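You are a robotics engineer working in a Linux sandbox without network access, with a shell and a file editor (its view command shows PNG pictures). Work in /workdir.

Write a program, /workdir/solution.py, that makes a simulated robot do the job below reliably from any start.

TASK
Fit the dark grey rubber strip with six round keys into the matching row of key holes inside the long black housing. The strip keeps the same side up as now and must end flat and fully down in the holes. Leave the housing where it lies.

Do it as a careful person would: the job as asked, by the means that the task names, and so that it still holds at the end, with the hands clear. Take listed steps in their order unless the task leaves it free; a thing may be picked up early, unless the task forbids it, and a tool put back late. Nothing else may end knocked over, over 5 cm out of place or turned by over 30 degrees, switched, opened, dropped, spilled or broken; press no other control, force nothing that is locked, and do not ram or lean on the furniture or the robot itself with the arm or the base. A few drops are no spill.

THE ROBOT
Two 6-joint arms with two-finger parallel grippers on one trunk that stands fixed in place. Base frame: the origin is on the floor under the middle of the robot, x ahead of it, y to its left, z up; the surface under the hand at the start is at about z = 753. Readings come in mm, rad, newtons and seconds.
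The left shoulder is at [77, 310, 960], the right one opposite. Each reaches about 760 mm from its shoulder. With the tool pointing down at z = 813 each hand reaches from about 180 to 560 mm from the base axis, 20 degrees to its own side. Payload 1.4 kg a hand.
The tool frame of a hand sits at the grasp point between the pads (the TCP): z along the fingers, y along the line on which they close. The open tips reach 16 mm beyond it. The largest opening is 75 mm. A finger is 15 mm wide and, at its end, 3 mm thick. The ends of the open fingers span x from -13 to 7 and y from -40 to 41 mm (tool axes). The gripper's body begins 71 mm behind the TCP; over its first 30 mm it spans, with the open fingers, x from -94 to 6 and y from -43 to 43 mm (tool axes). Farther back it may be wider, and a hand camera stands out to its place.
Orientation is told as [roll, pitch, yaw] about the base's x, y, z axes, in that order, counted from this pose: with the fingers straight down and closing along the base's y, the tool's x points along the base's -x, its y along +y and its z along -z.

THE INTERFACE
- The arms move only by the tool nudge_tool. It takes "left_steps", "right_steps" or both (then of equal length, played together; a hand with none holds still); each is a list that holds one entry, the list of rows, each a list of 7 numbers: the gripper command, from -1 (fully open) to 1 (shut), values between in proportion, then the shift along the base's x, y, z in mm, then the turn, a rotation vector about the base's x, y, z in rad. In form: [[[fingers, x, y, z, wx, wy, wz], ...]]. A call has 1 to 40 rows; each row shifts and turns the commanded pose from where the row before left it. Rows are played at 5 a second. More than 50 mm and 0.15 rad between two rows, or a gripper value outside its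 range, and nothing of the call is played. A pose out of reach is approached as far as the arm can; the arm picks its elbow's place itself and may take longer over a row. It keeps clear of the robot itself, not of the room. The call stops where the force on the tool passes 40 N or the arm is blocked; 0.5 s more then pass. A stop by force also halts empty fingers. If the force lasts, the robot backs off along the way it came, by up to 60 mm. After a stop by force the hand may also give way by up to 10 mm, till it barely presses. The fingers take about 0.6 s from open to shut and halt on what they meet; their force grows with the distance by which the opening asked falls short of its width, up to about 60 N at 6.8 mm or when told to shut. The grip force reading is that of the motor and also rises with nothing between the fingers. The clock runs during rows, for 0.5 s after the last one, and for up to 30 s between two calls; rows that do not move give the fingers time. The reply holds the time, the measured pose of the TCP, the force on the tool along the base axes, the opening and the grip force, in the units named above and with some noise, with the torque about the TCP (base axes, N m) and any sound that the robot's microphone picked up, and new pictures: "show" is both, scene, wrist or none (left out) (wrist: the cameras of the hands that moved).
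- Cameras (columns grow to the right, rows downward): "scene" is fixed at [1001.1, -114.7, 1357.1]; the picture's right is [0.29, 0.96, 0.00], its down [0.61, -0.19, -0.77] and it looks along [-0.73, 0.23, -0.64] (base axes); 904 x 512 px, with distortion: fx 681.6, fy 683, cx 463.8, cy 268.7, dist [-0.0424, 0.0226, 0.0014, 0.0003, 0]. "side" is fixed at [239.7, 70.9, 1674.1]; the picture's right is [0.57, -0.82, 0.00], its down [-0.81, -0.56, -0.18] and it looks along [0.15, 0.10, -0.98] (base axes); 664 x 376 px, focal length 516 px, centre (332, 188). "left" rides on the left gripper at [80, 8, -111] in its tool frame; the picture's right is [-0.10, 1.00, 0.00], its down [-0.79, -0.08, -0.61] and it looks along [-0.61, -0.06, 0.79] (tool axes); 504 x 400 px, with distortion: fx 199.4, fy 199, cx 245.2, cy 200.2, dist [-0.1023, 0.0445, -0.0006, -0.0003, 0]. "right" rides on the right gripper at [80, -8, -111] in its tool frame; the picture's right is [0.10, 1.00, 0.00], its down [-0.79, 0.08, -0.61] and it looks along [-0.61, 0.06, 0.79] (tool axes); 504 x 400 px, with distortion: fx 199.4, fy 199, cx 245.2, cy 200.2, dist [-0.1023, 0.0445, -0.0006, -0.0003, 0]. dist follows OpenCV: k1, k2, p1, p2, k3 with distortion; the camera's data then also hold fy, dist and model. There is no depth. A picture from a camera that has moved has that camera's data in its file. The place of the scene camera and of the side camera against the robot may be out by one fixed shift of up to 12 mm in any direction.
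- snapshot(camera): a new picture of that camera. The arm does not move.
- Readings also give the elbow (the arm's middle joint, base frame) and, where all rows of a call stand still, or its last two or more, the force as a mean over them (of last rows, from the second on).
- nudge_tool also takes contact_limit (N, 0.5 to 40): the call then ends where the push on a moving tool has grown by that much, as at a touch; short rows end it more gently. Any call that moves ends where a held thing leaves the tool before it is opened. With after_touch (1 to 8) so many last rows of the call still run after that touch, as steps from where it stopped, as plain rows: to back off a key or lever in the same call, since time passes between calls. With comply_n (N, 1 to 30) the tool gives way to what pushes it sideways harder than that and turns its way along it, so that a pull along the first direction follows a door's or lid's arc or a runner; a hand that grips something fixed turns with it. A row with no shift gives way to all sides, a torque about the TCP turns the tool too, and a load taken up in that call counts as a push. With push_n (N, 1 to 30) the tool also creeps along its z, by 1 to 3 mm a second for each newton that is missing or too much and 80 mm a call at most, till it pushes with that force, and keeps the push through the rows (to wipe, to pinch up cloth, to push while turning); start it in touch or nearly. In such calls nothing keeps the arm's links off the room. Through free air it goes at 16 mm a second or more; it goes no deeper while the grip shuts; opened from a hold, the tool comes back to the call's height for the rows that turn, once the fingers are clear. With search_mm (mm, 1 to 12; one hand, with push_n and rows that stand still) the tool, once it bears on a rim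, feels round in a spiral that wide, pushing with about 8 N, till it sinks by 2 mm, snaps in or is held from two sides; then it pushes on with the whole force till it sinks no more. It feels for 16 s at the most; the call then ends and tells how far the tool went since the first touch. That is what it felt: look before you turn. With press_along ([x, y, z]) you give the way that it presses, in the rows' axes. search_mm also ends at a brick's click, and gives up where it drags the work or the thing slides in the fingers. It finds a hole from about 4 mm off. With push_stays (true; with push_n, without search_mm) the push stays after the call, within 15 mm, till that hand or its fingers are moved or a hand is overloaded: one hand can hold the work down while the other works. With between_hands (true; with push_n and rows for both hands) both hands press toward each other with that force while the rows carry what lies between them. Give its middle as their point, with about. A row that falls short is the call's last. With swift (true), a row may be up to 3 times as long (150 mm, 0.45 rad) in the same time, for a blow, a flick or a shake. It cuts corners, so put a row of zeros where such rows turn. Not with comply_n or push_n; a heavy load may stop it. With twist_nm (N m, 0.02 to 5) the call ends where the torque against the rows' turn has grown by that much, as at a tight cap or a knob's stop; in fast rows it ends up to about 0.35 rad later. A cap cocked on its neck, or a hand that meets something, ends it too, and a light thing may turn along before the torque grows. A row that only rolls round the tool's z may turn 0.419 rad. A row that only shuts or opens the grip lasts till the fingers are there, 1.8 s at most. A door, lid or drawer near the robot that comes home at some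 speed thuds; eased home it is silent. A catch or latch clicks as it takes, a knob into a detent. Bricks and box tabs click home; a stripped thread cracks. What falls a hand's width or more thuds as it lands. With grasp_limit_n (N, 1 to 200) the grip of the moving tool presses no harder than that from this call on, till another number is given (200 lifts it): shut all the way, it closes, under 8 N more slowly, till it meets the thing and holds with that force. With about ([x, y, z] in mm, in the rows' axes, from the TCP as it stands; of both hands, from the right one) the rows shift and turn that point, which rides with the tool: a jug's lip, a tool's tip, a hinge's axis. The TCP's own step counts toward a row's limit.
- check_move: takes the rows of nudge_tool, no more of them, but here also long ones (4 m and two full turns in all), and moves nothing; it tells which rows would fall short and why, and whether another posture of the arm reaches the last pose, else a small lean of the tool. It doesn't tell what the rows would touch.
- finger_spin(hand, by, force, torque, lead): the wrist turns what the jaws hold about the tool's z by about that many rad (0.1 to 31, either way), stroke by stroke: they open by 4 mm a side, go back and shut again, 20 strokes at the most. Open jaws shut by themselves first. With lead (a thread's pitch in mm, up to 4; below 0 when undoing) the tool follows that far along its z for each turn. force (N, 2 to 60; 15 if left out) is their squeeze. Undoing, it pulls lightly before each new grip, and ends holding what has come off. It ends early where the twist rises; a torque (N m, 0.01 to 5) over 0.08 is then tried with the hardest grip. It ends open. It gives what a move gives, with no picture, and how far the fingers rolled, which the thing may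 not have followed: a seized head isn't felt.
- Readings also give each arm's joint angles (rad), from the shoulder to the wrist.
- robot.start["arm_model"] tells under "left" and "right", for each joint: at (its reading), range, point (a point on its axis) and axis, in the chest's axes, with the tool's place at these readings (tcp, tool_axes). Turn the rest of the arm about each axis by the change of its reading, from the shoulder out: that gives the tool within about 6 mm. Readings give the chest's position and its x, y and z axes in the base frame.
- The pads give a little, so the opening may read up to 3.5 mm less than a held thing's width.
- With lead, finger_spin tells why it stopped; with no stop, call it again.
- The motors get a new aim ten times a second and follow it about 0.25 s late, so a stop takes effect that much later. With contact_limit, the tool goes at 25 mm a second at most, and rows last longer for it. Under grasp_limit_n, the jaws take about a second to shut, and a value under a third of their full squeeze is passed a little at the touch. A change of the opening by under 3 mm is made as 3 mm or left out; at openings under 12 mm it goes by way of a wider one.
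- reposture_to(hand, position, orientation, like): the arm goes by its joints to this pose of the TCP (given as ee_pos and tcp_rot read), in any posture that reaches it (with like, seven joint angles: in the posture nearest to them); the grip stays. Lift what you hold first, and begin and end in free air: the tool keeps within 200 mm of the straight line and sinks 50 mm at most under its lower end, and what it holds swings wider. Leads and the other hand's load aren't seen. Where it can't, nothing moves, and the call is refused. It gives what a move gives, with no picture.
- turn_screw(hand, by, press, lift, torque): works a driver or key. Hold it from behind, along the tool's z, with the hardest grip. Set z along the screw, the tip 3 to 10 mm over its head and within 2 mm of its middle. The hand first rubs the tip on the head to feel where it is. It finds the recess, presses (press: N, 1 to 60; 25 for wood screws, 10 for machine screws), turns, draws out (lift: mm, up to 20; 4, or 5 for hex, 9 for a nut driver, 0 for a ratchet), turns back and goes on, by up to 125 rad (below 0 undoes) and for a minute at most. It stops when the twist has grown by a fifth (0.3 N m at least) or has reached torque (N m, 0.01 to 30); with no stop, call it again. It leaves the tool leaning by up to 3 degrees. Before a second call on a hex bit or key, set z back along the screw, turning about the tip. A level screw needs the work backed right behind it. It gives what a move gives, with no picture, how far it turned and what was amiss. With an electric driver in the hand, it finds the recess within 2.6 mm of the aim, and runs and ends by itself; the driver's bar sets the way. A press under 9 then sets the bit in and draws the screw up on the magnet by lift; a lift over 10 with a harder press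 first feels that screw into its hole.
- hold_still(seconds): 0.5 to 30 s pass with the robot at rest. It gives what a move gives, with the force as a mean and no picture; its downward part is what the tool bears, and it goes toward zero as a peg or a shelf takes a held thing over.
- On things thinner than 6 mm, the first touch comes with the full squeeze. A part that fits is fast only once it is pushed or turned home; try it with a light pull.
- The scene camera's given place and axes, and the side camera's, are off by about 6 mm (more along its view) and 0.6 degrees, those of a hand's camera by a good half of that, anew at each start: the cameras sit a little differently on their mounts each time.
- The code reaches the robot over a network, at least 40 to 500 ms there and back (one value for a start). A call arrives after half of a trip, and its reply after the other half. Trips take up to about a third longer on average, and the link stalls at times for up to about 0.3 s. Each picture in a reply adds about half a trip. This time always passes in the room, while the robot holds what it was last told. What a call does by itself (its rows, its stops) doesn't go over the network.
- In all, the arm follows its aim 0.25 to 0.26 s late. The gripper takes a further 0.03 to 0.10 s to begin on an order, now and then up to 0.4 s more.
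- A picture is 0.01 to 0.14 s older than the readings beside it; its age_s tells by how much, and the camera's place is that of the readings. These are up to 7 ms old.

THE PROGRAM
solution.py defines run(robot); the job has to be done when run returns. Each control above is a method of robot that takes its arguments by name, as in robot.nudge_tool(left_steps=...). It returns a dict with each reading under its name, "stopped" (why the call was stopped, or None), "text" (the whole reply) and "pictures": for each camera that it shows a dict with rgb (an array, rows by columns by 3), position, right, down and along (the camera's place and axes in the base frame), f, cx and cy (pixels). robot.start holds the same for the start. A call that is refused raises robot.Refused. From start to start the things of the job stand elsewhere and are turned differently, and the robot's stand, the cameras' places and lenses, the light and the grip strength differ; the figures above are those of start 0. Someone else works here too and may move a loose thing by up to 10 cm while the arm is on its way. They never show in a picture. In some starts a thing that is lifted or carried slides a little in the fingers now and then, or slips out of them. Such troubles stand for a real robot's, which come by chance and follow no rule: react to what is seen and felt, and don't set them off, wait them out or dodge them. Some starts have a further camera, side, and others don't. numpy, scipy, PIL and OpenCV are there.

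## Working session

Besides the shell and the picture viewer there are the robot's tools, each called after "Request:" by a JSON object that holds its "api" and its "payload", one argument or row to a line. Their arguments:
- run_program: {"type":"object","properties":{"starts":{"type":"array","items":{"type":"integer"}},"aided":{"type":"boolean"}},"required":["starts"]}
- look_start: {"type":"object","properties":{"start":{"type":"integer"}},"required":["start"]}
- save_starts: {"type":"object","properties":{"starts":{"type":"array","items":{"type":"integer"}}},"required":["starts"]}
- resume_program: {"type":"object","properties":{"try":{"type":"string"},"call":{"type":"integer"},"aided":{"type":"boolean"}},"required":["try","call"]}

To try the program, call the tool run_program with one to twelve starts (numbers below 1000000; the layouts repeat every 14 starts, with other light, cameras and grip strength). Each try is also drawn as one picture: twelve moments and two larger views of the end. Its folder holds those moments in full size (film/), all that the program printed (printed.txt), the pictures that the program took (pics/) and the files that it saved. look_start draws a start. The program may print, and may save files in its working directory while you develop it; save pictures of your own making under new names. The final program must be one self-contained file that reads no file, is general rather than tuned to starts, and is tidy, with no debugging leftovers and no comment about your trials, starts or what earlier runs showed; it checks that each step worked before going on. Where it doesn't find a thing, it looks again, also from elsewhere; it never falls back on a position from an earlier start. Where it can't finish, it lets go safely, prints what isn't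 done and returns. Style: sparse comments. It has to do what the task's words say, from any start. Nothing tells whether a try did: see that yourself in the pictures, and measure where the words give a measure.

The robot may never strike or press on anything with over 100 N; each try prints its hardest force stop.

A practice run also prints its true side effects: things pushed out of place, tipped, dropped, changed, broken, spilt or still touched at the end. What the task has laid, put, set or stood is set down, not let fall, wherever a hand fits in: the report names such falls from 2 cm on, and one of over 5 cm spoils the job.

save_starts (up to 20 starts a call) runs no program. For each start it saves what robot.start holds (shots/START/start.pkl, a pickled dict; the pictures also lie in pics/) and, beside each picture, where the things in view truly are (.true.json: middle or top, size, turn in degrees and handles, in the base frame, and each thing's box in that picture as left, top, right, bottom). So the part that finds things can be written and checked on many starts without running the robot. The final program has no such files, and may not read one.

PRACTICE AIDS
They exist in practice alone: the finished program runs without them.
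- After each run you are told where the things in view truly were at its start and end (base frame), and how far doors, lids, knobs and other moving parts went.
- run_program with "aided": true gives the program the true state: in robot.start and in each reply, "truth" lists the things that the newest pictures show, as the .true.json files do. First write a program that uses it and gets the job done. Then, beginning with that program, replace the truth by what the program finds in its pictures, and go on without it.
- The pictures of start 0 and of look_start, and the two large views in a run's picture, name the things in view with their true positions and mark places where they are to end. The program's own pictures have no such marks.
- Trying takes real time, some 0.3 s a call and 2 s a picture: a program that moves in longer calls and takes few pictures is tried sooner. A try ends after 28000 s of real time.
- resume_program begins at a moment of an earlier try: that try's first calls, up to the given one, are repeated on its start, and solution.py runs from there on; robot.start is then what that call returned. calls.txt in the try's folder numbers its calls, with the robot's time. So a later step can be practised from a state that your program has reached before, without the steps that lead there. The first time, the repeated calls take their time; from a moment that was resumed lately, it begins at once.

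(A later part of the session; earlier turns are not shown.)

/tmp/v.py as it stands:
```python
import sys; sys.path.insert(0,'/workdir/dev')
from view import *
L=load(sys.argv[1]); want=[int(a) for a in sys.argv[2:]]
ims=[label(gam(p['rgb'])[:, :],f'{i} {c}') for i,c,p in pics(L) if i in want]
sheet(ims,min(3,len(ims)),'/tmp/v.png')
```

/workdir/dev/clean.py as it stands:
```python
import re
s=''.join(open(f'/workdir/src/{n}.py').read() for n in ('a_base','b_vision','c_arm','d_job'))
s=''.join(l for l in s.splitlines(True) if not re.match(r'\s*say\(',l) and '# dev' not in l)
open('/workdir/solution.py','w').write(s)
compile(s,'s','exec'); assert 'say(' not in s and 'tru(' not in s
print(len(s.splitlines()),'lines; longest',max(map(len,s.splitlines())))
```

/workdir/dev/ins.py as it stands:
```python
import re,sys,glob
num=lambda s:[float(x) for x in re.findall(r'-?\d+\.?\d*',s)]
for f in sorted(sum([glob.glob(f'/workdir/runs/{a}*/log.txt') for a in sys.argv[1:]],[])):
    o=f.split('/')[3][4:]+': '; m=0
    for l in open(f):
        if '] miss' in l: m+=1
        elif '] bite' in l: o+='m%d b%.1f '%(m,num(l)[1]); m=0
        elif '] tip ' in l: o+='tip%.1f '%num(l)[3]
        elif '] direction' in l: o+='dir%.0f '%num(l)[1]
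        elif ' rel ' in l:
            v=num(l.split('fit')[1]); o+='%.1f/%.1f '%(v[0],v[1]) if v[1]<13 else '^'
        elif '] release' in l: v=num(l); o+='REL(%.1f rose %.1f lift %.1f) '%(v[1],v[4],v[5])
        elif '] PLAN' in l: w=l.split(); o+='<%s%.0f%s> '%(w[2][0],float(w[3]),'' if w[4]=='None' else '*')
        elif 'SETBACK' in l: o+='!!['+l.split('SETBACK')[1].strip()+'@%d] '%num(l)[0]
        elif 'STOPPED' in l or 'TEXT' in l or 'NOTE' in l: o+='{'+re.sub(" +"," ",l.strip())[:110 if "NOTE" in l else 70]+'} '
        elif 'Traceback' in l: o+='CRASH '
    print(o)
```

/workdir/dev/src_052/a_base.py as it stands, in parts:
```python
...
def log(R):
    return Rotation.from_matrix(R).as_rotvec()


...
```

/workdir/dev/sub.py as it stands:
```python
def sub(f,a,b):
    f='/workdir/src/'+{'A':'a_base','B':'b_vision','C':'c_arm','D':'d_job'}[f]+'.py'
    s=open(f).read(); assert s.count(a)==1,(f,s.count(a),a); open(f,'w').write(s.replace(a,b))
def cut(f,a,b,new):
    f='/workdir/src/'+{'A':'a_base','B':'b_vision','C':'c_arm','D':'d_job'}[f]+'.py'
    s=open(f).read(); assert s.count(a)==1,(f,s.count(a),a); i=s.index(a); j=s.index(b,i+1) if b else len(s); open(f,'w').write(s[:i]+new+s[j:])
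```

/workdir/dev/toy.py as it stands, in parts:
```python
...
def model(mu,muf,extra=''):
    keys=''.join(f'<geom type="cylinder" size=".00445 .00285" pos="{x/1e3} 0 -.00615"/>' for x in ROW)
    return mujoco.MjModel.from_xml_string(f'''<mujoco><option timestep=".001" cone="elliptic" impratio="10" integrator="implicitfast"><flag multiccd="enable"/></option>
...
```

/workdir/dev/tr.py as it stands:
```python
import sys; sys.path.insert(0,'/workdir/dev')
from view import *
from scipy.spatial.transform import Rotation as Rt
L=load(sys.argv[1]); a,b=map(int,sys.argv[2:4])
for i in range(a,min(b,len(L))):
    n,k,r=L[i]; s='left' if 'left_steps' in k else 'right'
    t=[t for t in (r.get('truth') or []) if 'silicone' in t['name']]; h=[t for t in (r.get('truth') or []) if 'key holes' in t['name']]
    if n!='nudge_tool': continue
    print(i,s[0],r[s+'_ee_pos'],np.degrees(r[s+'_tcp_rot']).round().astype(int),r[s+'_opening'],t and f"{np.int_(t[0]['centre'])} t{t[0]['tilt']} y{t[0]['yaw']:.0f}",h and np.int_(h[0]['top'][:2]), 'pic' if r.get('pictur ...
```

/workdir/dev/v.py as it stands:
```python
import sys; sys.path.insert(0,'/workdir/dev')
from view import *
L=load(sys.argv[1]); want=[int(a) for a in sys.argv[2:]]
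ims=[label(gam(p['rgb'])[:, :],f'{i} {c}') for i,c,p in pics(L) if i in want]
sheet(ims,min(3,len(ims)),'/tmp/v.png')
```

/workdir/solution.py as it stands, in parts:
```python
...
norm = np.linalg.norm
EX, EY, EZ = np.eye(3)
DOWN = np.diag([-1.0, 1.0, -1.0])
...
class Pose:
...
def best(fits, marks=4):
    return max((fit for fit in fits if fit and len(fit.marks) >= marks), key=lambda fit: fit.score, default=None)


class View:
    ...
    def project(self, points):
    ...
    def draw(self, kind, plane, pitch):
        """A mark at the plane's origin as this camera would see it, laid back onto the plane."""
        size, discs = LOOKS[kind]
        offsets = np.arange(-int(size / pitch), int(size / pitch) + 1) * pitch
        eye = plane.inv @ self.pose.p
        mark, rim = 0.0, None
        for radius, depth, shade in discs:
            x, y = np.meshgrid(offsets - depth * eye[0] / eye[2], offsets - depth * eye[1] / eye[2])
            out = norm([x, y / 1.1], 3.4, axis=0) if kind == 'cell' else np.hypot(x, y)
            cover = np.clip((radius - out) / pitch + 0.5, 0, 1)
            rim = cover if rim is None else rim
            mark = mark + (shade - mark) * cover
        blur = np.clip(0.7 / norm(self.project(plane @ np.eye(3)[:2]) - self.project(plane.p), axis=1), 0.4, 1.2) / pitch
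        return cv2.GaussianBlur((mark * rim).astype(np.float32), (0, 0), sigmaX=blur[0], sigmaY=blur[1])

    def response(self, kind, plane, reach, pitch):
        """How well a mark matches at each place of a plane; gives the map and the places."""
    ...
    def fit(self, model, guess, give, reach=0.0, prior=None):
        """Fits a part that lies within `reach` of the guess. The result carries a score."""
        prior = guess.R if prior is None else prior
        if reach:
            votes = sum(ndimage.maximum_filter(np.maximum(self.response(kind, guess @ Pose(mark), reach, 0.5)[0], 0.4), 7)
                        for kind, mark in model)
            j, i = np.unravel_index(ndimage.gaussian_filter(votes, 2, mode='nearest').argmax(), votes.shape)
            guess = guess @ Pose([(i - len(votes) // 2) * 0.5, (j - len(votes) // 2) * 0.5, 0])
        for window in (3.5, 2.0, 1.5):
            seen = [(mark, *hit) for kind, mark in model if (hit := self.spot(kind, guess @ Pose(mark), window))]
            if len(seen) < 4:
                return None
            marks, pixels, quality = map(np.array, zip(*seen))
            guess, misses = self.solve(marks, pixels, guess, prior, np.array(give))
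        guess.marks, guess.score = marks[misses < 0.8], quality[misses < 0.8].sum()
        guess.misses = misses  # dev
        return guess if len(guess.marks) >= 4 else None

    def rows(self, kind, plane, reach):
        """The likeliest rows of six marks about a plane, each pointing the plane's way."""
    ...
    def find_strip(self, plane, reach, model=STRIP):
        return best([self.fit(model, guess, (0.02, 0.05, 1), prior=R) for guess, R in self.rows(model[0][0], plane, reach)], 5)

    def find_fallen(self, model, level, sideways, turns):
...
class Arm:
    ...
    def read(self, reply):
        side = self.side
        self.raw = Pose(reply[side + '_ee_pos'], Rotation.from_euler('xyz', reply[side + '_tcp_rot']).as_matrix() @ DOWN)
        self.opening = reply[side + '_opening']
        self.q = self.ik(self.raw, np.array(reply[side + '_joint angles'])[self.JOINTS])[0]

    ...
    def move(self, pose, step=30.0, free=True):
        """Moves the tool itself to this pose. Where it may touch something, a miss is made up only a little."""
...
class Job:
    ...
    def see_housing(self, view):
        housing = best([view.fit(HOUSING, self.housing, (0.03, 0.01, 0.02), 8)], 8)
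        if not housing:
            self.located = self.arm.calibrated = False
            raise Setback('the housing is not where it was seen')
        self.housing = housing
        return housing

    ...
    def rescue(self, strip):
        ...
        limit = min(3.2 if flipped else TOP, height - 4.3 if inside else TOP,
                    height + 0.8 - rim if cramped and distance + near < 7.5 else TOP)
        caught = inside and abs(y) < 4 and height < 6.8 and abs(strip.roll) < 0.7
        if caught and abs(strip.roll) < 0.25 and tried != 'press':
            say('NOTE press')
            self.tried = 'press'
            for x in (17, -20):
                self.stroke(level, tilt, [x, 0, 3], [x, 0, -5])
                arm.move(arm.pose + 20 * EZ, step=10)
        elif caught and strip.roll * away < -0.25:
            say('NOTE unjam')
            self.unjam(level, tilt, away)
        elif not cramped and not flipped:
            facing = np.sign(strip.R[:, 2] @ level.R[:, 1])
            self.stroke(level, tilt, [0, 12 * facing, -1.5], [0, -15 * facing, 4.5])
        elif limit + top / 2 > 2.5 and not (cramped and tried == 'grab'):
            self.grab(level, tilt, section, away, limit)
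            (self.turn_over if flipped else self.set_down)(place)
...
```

```bash
cd /workdir; python dev/ins.py 053 | cut -c1-700
```

```text
start84: <r8*> <r8*> !![the housing is not where it was seen@17] <r8*> dir8 tip13.7 m0 b9.1 <r8> dir6 tip12.5 m0 b8.8 m3 b3.2 ^^1.3/9.7 0.6/7.0 0.9/2.4 0.6/5.4 1.2/5.3 1.3/5.8 0.6/3.6 0.5/3.5 0.5/3.3 0.5/3.5 1.1/4.2 REL(17.8 rose 5.7 lift 0.8) 1.4/0.3 
start85: <r11> <r8> !![the strip is not where it was seen@13] <l17> <r8*> dir10 tip19.8 m0 b9.1 <r8> dir7 tip21.5 m0 b9.4 !![the strip does not lie right in the hand@89] <r8> dir6 tip21.2 m3 b10.5 m3 b3.4 ^^^0.9/8.5 1.1/2.7 0.5/2.9 0.9/4.1 REL(17.8 rose 3.6 lift 0.6) 0.8/0.6 
start86: <r8> <r8> dir9 tip19.2 m0 b9.4 m5 b3.3 ^^^1.0/8.7 1.3/7.7 1.0/8.1 2.2/8.3 0.4/8.3 1.0/5.3 0.8/3.6 REL(17.9 rose 4.8 lift 0.5) 1.1/0.2 
start87: <l11> <l11> dir-8 tip18.4 m0 b9.6 m8 b3.1 ^^^^0.8/10.3 1.3/5.8 0.4/1.7 1.2/1.4 1.0/2.8 REL(17.8 rose 5.2 lift 0.2) 1.4/0.5 
start88: <l11> <l11> dir-9 tip13.9 m0 b8.9 m5 b2.1 m6 b3.9 ^^^{[68] STOPPED stopped in row 5 (left hand): the held thing left the too} !![the left arm was stopped@68] 0.6/3.3 {[86] NOTE rescue 29.0 [-2. -3. 5.]} {[86] NOTE unjam} {[95] NOTE opening 0.0} !![the housing is not where it was seen@97] 0.8/0.4 
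start89: <r17*> <r11*> <r11*> dir-10 tip20.1 m0 b8.9 <r11> dir-6 tip19.3 m0 b9.9 m4 b4.2 m1 b4.2 m2 b5.1 m5 b2.7 ^^^1.3/7.9 0.9/6.1 0.6/2.4 1.1/6.6 0.9/6.6 0.8/5.7 0.8/5.8 0.9/4.8 {[142] NOTE tipped -1.19} 1.8/11.1 0.5/5.1 0.5/4.0 REL(17.7 rose 6.4 lift 1.1) 1.1/0.2 
start90: <r17*> <r14*> <r14*> dir8 tip17.1 m0 b9.2 <r14> dir5 tip16.2 m0 b9.5 m6 b3.4 ^^^^0.7/7.6 0.8/4.3 REL(17.7 rose 4.2 lift 1.9) 1.0/0.3 
start91: <r14> <r14> !![the strip is not where it was seen@13] <r8> dir-6 tip19.0 m0 b11.0 m4 b3.5 ^^^^2.4/8.0 0.6/9.1 1.4/6.3 1.4/7.1 0.8/8.6 1.5/7.5 2.0/7.5 2.3/10.4 0.4/9.2 0.7/3.9 REL(16.0 rose 3.6 lift 0.6) 0.7/0.3 
start92: <r8*> <r8*> <r8*> dir7 tip17.9 m0 b10.0 <r8> dir6 tip17.9 m0 b9.3 m7 b2.9 ^^^0.6/10.0 0.8/6.0 {[112] NOTE tipped -1.51} 1.3/7.6 1.1/9.2 1.3/10.0 0.5/8.5 1.7/6.1 {[122] NOTE tipped -3.71} 1.5/9.2 0.9/9.1 0.6/1.6 0.5/1.5 0.8/3.6 REL(17.9 rose 4.7 lift -0.0) 0.8/0.5 
start93: <r8> <r8> dir6 tip12.9 m0 b9.8 m2 b3.0 ^^2.0/7.0 1.2/7.2 0.8/8.0 0.3/5.0 0.3/3.9 REL(18.3 rose 3.3 lift 0.4) 0.8/0.3 
start94: <r17*> <r14*> <r14*> dir-7 tip18.7 m0 b10.5 <r11> dir-5 tip21.0 m0 b9.6 m8 b3.0 ^^1.4/10.0 0.7/9.2 1.4/5.3 {[115] NOTE tipped -2.77} 0.4/6.7 0.8/4.9 0.7/3.2 REL(17.7 rose 6.9 lift 0.5) 1.2/0.5 
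start95: <l8> <l8> dir2 tip23.0 m0 b8.8 m3 b3.0 ^^^1.5/9.5 1.1/7.5 1.1/8.2 0.8/8.2 1.1/5.4 1.0/3.2 REL(17.7 rose 4.9 lift 0.8) 1.4/0.5 
```

```bash
cd /workdir; grep -E '^\[(1[0-9]|2[0-2])\]' runs/053_start84/log.txt | grep -v ' mv ' | cut -c1-220; echo; python dev/tr.py 053_start85 82 96; echo; python dev/tr.py 053_start88 62 70;  python dev/tr.py 053_start88 92 102
```

```text
[10] housing [500.98 -74.02 762.39] [  0.18  -0.07 -15.09] n=24/24 rms=0.19 [499.14 -71.94 832.72]
[10] lean right [1.34 0.81 3.04] [-5.6  13.97 -4.27]
[12] located strip [490.61  54.8  758.54] [ 0.   -1.34 34.22] n=6/6 rms=0.06 [400.39 -56.5  959.89] T [497.0, 40.0, 757.0] 34.0 0 [753.0, 762.0] H [507.0, -85.0] -15.0
[15] PLAN right 8.0 ('left', np.float64(11.0), array([455.64,  -5.29, 762.  ]))
[17] housing None [466.2 -50.4 868.9]
[17] SETBACK the housing is not where it was seen
[20] located housing [498.04 -65.91 762.92] [  0.08   0.48 -15.59] n=29/29 rms=0.16 [ 767.2 -475.8 1256.9] T [497.0, 40.0, 757.0] 34.0 0 [753.0, 762.0] H [507.0, -85.0] -15.0
[21] located strip [501.02  21.78 771.62] [-0.01 -2.27 33.75] n=6/6 rms=0.06 [355.8 -13.7 942.4] T [497.0, 40.0, 757.0] 34.0 0 [753.0, 762.0] H [507.0, -85.0] -15.0

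82 r [459.4, -21.3, 771.4] [-1 -8 -6] 21.6 [455 -19 757] t0 y-14 [ 435 -105] 
83 r [459.4, -21.3, 771.4] [-1 -8 -6] 21.6 [455 -19 757] t0 y-14 [ 435 -105] pic
84 r [457.7, -21.2, 775.9] [-1 -7 -8] 21.1 [455 -19 757] t0 y-14 [ 435 -105] 
85 r [457.8, -21.2, 776.0] [-1 -7 -8] 21.1 [455 -19 757] t0 y-14 [ 435 -105] pic
86 r [459.7, -20.1, 778.6] [-1 -7 -7] 21.1 [455 -19 757] t0 y-14 [ 435 -105] 
87 r [459.7, -20.1, 778.6] [-1 -8 -7] 21.1 [455 -19 757] t0 y-14 [ 435 -105] pic
88 r [460.6, -20.3, 782.3] [-1 -8 -7] 0.7 [456 -14 757] t0 y-14 [ 435 -105] 
89 r [460.6, -20.3, 782.3] [-1 -8 -7] 0.7 [456 -14 757] t0 y-14 [ 435 -105] pic
90 r [460.7, -20.2, 782.4] [-1 -8 -7] 0.7 [456 -14 757] t0 y-14 [ 435 -105] 
91 r [456.5, -23.1, 855.9] [-1 -8 -7] 0.7 [456 -14 757] t0 y-14 [ 435 -105] 
92 r [456.3, 11.0, 852.6] [ -1 -14  -7] 66.0 [456 -14 757] t0 y-14 [ 435 -105] 
93 r [456.0, 11.2, 852.3] [ -1 -14  -7] 66.0 [456 -14 757] t0 y-14 [ 435 -105] pic
94 r [448.8, -58.9, 855.1] [ -1 -14  -7] 66.0 [456 -14 757] t0 y-14 [ 435 -105] 
95 r [448.5, -60.0, 855.0] [ -1 -14  -7] 66.0 [456 -14 757] t0 y-14 [ 435 -105] pic

62 l [405.6, -61.8, 820.6] [  3 -13 -14] 15.5 [412 -49 800] t7 y165 [414 -43] pic
63 l [406.6, -58.2, 799.1] [  3 -13 -14] 15.5 [411 -46 778] t7 y165 [414 -43] 
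64 l [406.6, -58.1, 799.0] [  3 -13 -14] 15.5 [411 -46 778] t7 y165 [414 -43] pic
65 l [408.7, -55.3, 798.6] [  3 -13 -14] 15.5 [413 -43 777] t7 y166 [414 -43] 
66 l [408.5, -55.2, 798.7] [  3 -13 -14] 15.5 [413 -43 777] t7 y166 [414 -43] pic
67 l [408.4, -54.9, 798.4] [  3 -13 -14] 14.8 [413 -43 777] t8 y166 [414 -43] 
68 l [408.9, -53.7, 788.6] [  3 -14 -14] 0.0 [415 -42 763] t24 y165 [414 -43] 
69 l [409.0, -53.6, 788.5] [  3 -14 -14] 0.0 [415 -42 763] t24 y165 [414 -43] 
92 l [354.2, -44.2, 787.5] [ 13 -16 -17] 23.0 [415 -42 763] t23 y165 [414 -43] 
93 l [353.2, -45.3, 787.2] [ 13 -16 -17] 23.0 [414 -42 763] t25 y165 [414 -43] 
94 l [354.6, -43.8, 786.6] [ 13 -16 -17] 23.0 [415 -42 763] t24 y165 [414 -43] 
95 l [354.6, -43.2, 784.5] [ 14 -16 -17] 0.0 [414 -43 760] t0 y165 [415 -42] 
96 l [355.2, -43.9, 784.1] [ 14 -16 -17] 18.0 [415 -41 760] t0 y165 [415 -41] 
97 l [355.2, -43.9, 784.1] [ 14 -16 -17] 18.0 [415 -41 760] t0 y165 [415 -41] pic
98 l [354.2, -43.9, 783.4] [ 14 -16 -17] 0.0 [415 -41 760] t0 y164 [415 -41] 
99 l [354.9, -45.7, 873.5] [ 13 -16 -17] 0.0 [415 -41 760] t0 y164 [415 -41] 
100 l [355.6, -45.8, 875.0] [ 13 -17 -17] 0.0 [415 -41 760] t0 y164 [415 -41] pic
101 l [406.4, -54.6, 881.6] [ -3 -14 -14] 33.0 [415 -41 760] t0 y164 [415 -41] 
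```

```bash
cd /workdir; grep -E '^\[(5[0-9]|6[0-8])\]' runs/053_start88/log.txt | grep -E 'held|bite|fingers|STOP' | cut -c1-230; python dev/v.py 053_start88 62 64 66
```

```text
[57] fingers 21.1 15.5 [ 1.7 -0.9  0. ]
[58] held [ 3.58  1.6  10.54] [-179.99  -11.52  179.95] 15.5 6 T [465.0, 73.0, 757.0] 148.0 1 [753.0, 762.0] H [414.0, -43.0] -14.0
[58] bite 3.85 [ 6.59  1.6  13.86]
[60] held [ 3.92  1.76 10.6 ] [-179.99  -11.48  179.97] 15.5 6 T [466.0, 73.0, 799.0] 148.0 1 [795.0, 804.0] H [414.0, -43.0] -14.0
[62] held [ 3.49  1.86 10.62] [-179.98  -11.44  179.9 ] 15.5 6 T [412.0, -49.0, 800.0] 165.0 7 [794.0, 805.0] H [414.0, -43.0] -14.0
[64] held [ 3.66  2.03 10.99] [-179.98  -11.39  179.89] 15.5 6 T [411.0, -46.0, 778.0] 165.0 7 [773.0, 784.0] H [414.0, -43.0] -14.0
[66] held [ 3.18  2.1  10.83] [-179.97  -11.3   179.85] 15.5 6 T [413.0, -43.0, 777.0] 166.0 7 [772.0, 783.0] H [414.0, -43.0] -14.0
[67] fingers 15.5 14.8 [-0.1  0.3 -0.3]
[68] STOPPED stopped in row 5 (left hand): the held thing left the tool; the commanded pose is now the measured one
```

```bash
cd /workdir; python dev/clean.py; python -m pyflakes solution.py 2>&1 | head; awk 'length>120{print FILENAME": "FNR": "length}' solution.py; sed -n '/^def row_of/,$p' solution.py | sed -n '1,330p' | grep -n -E '#|"""' | cut -c1-150
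```

```text
943 lines; longest 127
python3.13: No module named pyflakes
solution.py: 146: 121
solution.py: 193: 122
solution.py: 235: 127
solution.py: 341: 121
2:    """The frame of the row of holes, with x away from the robot."""
7:    """The strip with its keys this high over their seat, leaning away from the housing's wall."""
14:    """For a strip in the row's frame: how far the worse end key is off its hole, and how far above its seat."""
26:        self.held = None  # the strip in the tool frame, as long as it may be between the fingers
27:        self.source = None  # where it last lay on the mat
28:        self.last = None  # the arm that last came near it, and the place
29:        self.inserter = None  # the arm and tilt that last took it to the housing
30:        self.tried = None  # what was last tried on a fallen strip
70:        """The arm and the least forward tilt of its fingers that reach all these places."""
77:        """Places beside the housing with room for the strip and the fingers; the strip's own place counts as bare."""
92:        """Arm and tilt for the insertion, and the move, if any, that first lays the strip within better reach."""
110:        """Brings the arm's readings into the frame in which the housing was located."""
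142:        """Comes down over the strip. Its uneven keys make it seem to slope and to drift, which tells its ends apart."""
158:        """Learns where the fingertips are, as the camera sees it, by touching the mat beside the strip."""
169:        """Shuts the fingers on the strip, which also shows where their middle is."""
178:        """Takes the strip with the fingertips right down on the mat."""
185:        """Takes the strip by its plate alone, trying again till the camera confirms it."""
236:        """How the strip fits the holes, both taken from one picture."""
260:                # A finger bears on the wall and tips the housing.
264:            # Fingertips nearer to the floor would wedge between the wall and the display's ribs.
271:        """Rises a little, and goes back down if the housing comes along."""
285:        """Opens just enough to free the strip, and makes sure that the fingers do not take the housing along."""
317:        """Looks from both sides about the place where a hand was last at the strip, which may have fallen over."""
```

```bash
cd /workdir; sed -n '146p;193p;235p;341p' solution.py; cd dev; python - <<'E'
from sub import *
sub('B',"""        blur = np.clip(0.7 / norm(self.project(plane @ np.eye(3)[:2]) - self.project(plane.p), axis=1), 0.4, 1.2) / pitch
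""","""        scale = norm(self.project(plane @ np.eye(3)[:2]) - self.project(plane.p), axis=1)
        blur = np.clip(0.7 / scale, 0.4, 1.2) / pitch
""")
sub('B',"""            votes = sum(ndimage.maximum_filter(np.maximum(self.response(kind, guess @ Pose(mark), reach, 0.5)[0], 0.4), 7)
                        for kind, mark in model)
""","""            matches = [self.response(kind, guess @ Pose(mark), reach, 0.5)[0] for kind, mark in model]
            votes = sum(ndimage.maximum_filter(np.maximum(match, 0.4), 7) for match in matches)
""")
sub('B',"""        return best([self.fit(model, guess, (0.02, 0.05, 1), prior=R) for guess, R in self.rows(model[0][0], plane, reach)], 5)
""","""        guesses = self.rows(model[0][0], plane, reach)
        return best([self.fit(model, guess, (0.02, 0.05, 1), prior=R) for guess, R in guesses], 5)
""")
sub('C',"""        self.raw = Pose(reply[side + '_ee_pos'], Rotation.from_euler('xyz', reply[side + '_tcp_rot']).as_matrix() @ DOWN)
""","""        turn = Rotation.from_euler('xyz', reply[side + '_tcp_rot']).as_matrix()
        self.raw = Pose(reply[side + '_ee_pos'], turn @ DOWN)
""")
E
cd ..; sed -n '/def rescue/,/        section = /p' src/d_job.py
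```

```text
        blur = np.clip(0.7 / norm(self.project(plane @ np.eye(3)[:2]) - self.project(plane.p), axis=1), 0.4, 1.2) / pitch
            votes = sum(ndimage.maximum_filter(np.maximum(self.response(kind, guess @ Pose(mark), reach, 0.5)[0], 0.4), 7)
        return best([self.fit(model, guess, (0.02, 0.05, 1), prior=R) for guess, R in self.rows(model[0][0], plane, reach)], 5)
        self.raw = Pose(reply[side + '_ee_pos'], Rotation.from_euler('xyz', reply[side + '_tcp_rot']).as_matrix() @ DOWN)
    def rescue(self, strip):
        """One step toward a strip that stands on its keys with room around it."""
        able = [arm for arm in self.arms if arm.reaches(strip.flat() @ arm.grasp(np.radians(SHALLOW[-1])), 0.85)]
        if not able:
            raise Setback('the strip is out of reach')
        arm = self.arm if self.arm in able else able[0]
        self.last = arm, strip
        flipped, cramped = strip.R[2, 2] < 0, self.cramped(strip)
        tilt, place = self.free_place(strip, arm, flipped)
        if not arm.calibrated:
            self.calibrate(arm, tilt)
        self.use(arm)
        arm.grip_to(2 * WIDE)
        for height in (75, 35):
            arm.move(arm.nearest(strip.flat() @ arm.grasp(tilt) + height * EZ + 25 * strip.R[:, 2] * [1, 1, 0]))
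            view = arm.look()
            strip = view.find_fallen(self.keys, strip.flat(), (-8, 8), [0])
            if not strip or flipped != (strip.R[2, 2] < 0):
                raise Setback('the strip is not where it was seen')
        say('NOTE rescue', np.degrees(strip.roll).round(), (self.housing.inv @ strip.p).round())
        if cramped:
            self.see_housing(view)
        # A finger that came between two keys would stick there.
        strip = (strip @ FLIP if flipped else strip) @ Pose([-13.5, 0, 0])
        level = strip.flat()
        section = level.inv @ strip @ (SECTION * [1, 0.6 if flipped else 1, 1])
```

```bash
cd /workdir; python - <<'E'
import glob,re,numpy as np
r=[]
for f in sorted(glob.glob('runs/0[3-5]*_start*/log.txt')):
    for l in open(f):
        if '] direction' in l and ' T [' in l:
            w=l.split(); e=float(w[2]); yaw=float(re.search(r'T \[.*?\] (\S+)',l).group(1))
            r.append((e*(1 if abs(yaw)<90 else -1),f[5:16],w[0],yaw))
r.sort(); print(len(r)); print(r[:14]); print(np.percentile([a[0] for a in r],[1,5,25,50,75,95]))
E
```

```text
189
[(0.67, '040_start82', '[30]', -147.0), (0.92, '031_start68', '[31]', -147.0), (1.69, '053_start95', '[16]', 25.0), (2.09, '040_start81', '[17]', 25.0), (3.13, '040_start79', '[38]', -22.0), (3.22, '032_start67', '[16]', 25.0), (3.25, '030_start29', '[58]', -13.0), (3.41, '034_start67', '[16]', 25.0), (3.85, '036_start67', '[394]', 1.0), (3.86, '030_start37', '[35]', -35.0), (4.09, '033_start67', '[61]', 18.0), (4.11, '031_start65', '[35]', -14.0), (4.15, '039_start63', '[248]', 179.0), (4.27, '033_start67', '[16]', 25.0)]
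[1.5976 3.952  5.48   6.35   7.7    9.39  ]
```

```bash
cd /workdir/dev; python - <<'E'
from sub import *
cut('D',"    def rescue(self, strip):","        able = [","""    def examine(self, strip):
        \"\"\"Takes a close look at a fallen strip; gives it with the fingers' tilt and a free place for it.\"\"\"
""")
sub('D',"""        if cramped:
            self.see_housing(view)
        # A finger""","""        if cramped:
            self.see_housing(view)
        return strip, tilt, place

    def rescue(self, strip):
        \"\"\"One step toward a strip that is seated, or stands on its keys with room around it.\"\"\"
        flipped, cramped = strip.R[2, 2] < 0, self.cramped(strip)
        strip, tilt, place = self.examine(strip)
        # A finger""")
sub('D',"""                arm.move(arm.pose + 20 * EZ, step=10)
        elif caught""","""                self.arm.move(self.arm.pose + 20 * EZ, step=10)
        elif caught""")
E
cd ..; python dev/clean.py; cp -r src dev/src_054; cp solution.py dev/final_054.py; sed -n '/def examine/,/def clear/p' solution.py; python - <<'E'
import ast,builtins,symtable
src=open('/workdir/solution.py').read()
top=symtable.symtable(src,'s','exec'); G={s.get_name() for s in top.get_symbols() if s.is_assigned() or s.is_imported() or s.is_namespace()}
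used=set()
def walk(t):
    for s in t.get_symbols():
        if s.is_global() and s.is_referenced():
            used.add(s.get_name())
            if s.get_name() not in G and not hasattr(builtins,s.get_name()): print('UNDEFINED',t.get_name(),s.get_name())
        if t.get_type()=='function' and s.is_local() and not s.is_referenced() and s.get_name() not in('_','self') and not any(s.get_name() in c.get_identifiers() for c in t.get_children()): print('unused',t.get_name(),s.get_name())
    for c in t.get_children(): walk(c)
walk(top); print('unused globals',G-used-{s.get_name() for s in top.get_symbols() if s.is_referenced()})
tree=ast.parse(src); attrs={n.attr for n in ast.walk(tree) if isinstance(n,ast.Attribute) and isinstance(n.ctx,ast.Load)}
print('unused methods',[f.name for c in tree.body if isinstance(c,ast.ClassDef) for f in c.body if isinstance(f,ast.FunctionDef) and f.name not in attrs and not f.name.startswith('__')])
print('unused attrs',{n.attr for n in ast.walk(tree) if isinstance(n,ast.Attribute) and isinstance(n.ctx,ast.Store)}-attrs)
E
```

```text
952 lines; longest 120
    def examine(self, strip):
        """Takes a close look at a fallen strip; gives it with the fingers' tilt and a free place for it."""
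        able = [arm for arm in self.arms if arm.reaches(strip.flat() @ arm.grasp(np.radians(SHALLOW[-1])), 0.85)]
        if not able:
            raise Setback('the strip is out of reach')
        arm = self.arm if self.arm in able else able[0]
        self.last = arm, strip
        flipped, cramped = strip.R[2, 2] < 0, self.cramped(strip)
        tilt, place = self.free_place(strip, arm, flipped)
        if not arm.calibrated:
            self.calibrate(arm, tilt)
        self.use(arm)
        arm.grip_to(2 * WIDE)
        for height in (75, 35):
            arm.move(arm.nearest(strip.flat() @ arm.grasp(tilt) + height * EZ + 25 * strip.R[:, 2] * [1, 1, 0]))
            view = arm.look()
            strip = view.find_fallen(self.keys, strip.flat(), (-8, 8), [0])
            if not strip or flipped != (strip.R[2, 2] < 0):
                raise Setback('the strip is not where it was seen')
        if cramped:
            self.see_housing(view)
        return strip, tilt, place

    def rescue(self, strip):
        """One step toward a strip that is seated, or stands on its keys with room around it."""
        flipped, cramped = strip.R[2, 2] < 0, self.cramped(strip)
        strip, tilt, place = self.examine(strip)
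        # A finger that came between two keys would stick there.
        strip = (strip @ FLIP if flipped else strip) @ Pose([-13.5, 0, 0])
        level = strip.flat()
        section = level.inv @ strip @ (SECTION * [1, 0.6 if flipped else 1, 1])
        away, distance, rim = self.away(level)
        near, top = (away * section[:, 1]).min(), section[:, 2].max()
        _, y, height = self.housing.inv @ level.p
        inside, tried, self.tried = self.cramped(level, 0), self.tried, None
        limit = min(3.2 if flipped else TOP, height - 4.3 if inside else TOP,
                    height + 0.8 - rim if cramped and distance + near < 7.5 else TOP)
        caught = inside and abs(y) < 4 and height < 6.8 and abs(strip.roll) < 0.7
        if caught and abs(strip.roll) < 0.25 and tried != 'press':
            self.tried = 'press'
            for x in (17, -20):
                self.stroke(level, tilt, [x, 0, 3], [x, 0, -5])
                self.arm.move(self.arm.pose + 20 * EZ, step=10)
        elif caught and strip.roll * away < -0.25:
            self.unjam(level, tilt, away)
        elif not cramped and not flipped:
            facing = np.sign(strip.R[:, 2] @ level.R[:, 1])
            self.stroke(level, tilt, [0, 12 * facing, -1.5], [0, -15 * facing, 4.5])
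        elif limit + top / 2 > 2.5 and not (cramped and tried == 'grab'):
            self.grab(level, tilt, section, away, limit)
            (self.turn_over if flipped else self.set_down)(place)
        elif abs(strip.roll) < 0.7 and not flipped:
            edge = section[0 if away > 0 else 3]
            self.stroke(level, tilt, edge + [0, 1.3 * away, 3], edge + [0, 2.5 * away, -7])
        else:
            self.stroke(level, tilt, [0, away * (near + 4.5), top - 2], [0, away * (near + 26), top - 4])

    def clear(self):
unused genexpr .0
unused fit window
unused fit hit
unused genexpr .0
unused find_fallen level
unused find_fallen turns
unused genexpr .0
unused genexpr .0
unused play grip
unused genexpr .0
unused genexpr .0
unused genexpr .0
unused genexpr .0
unused globals {'run'}
unused methods []
unused attrs set()
```

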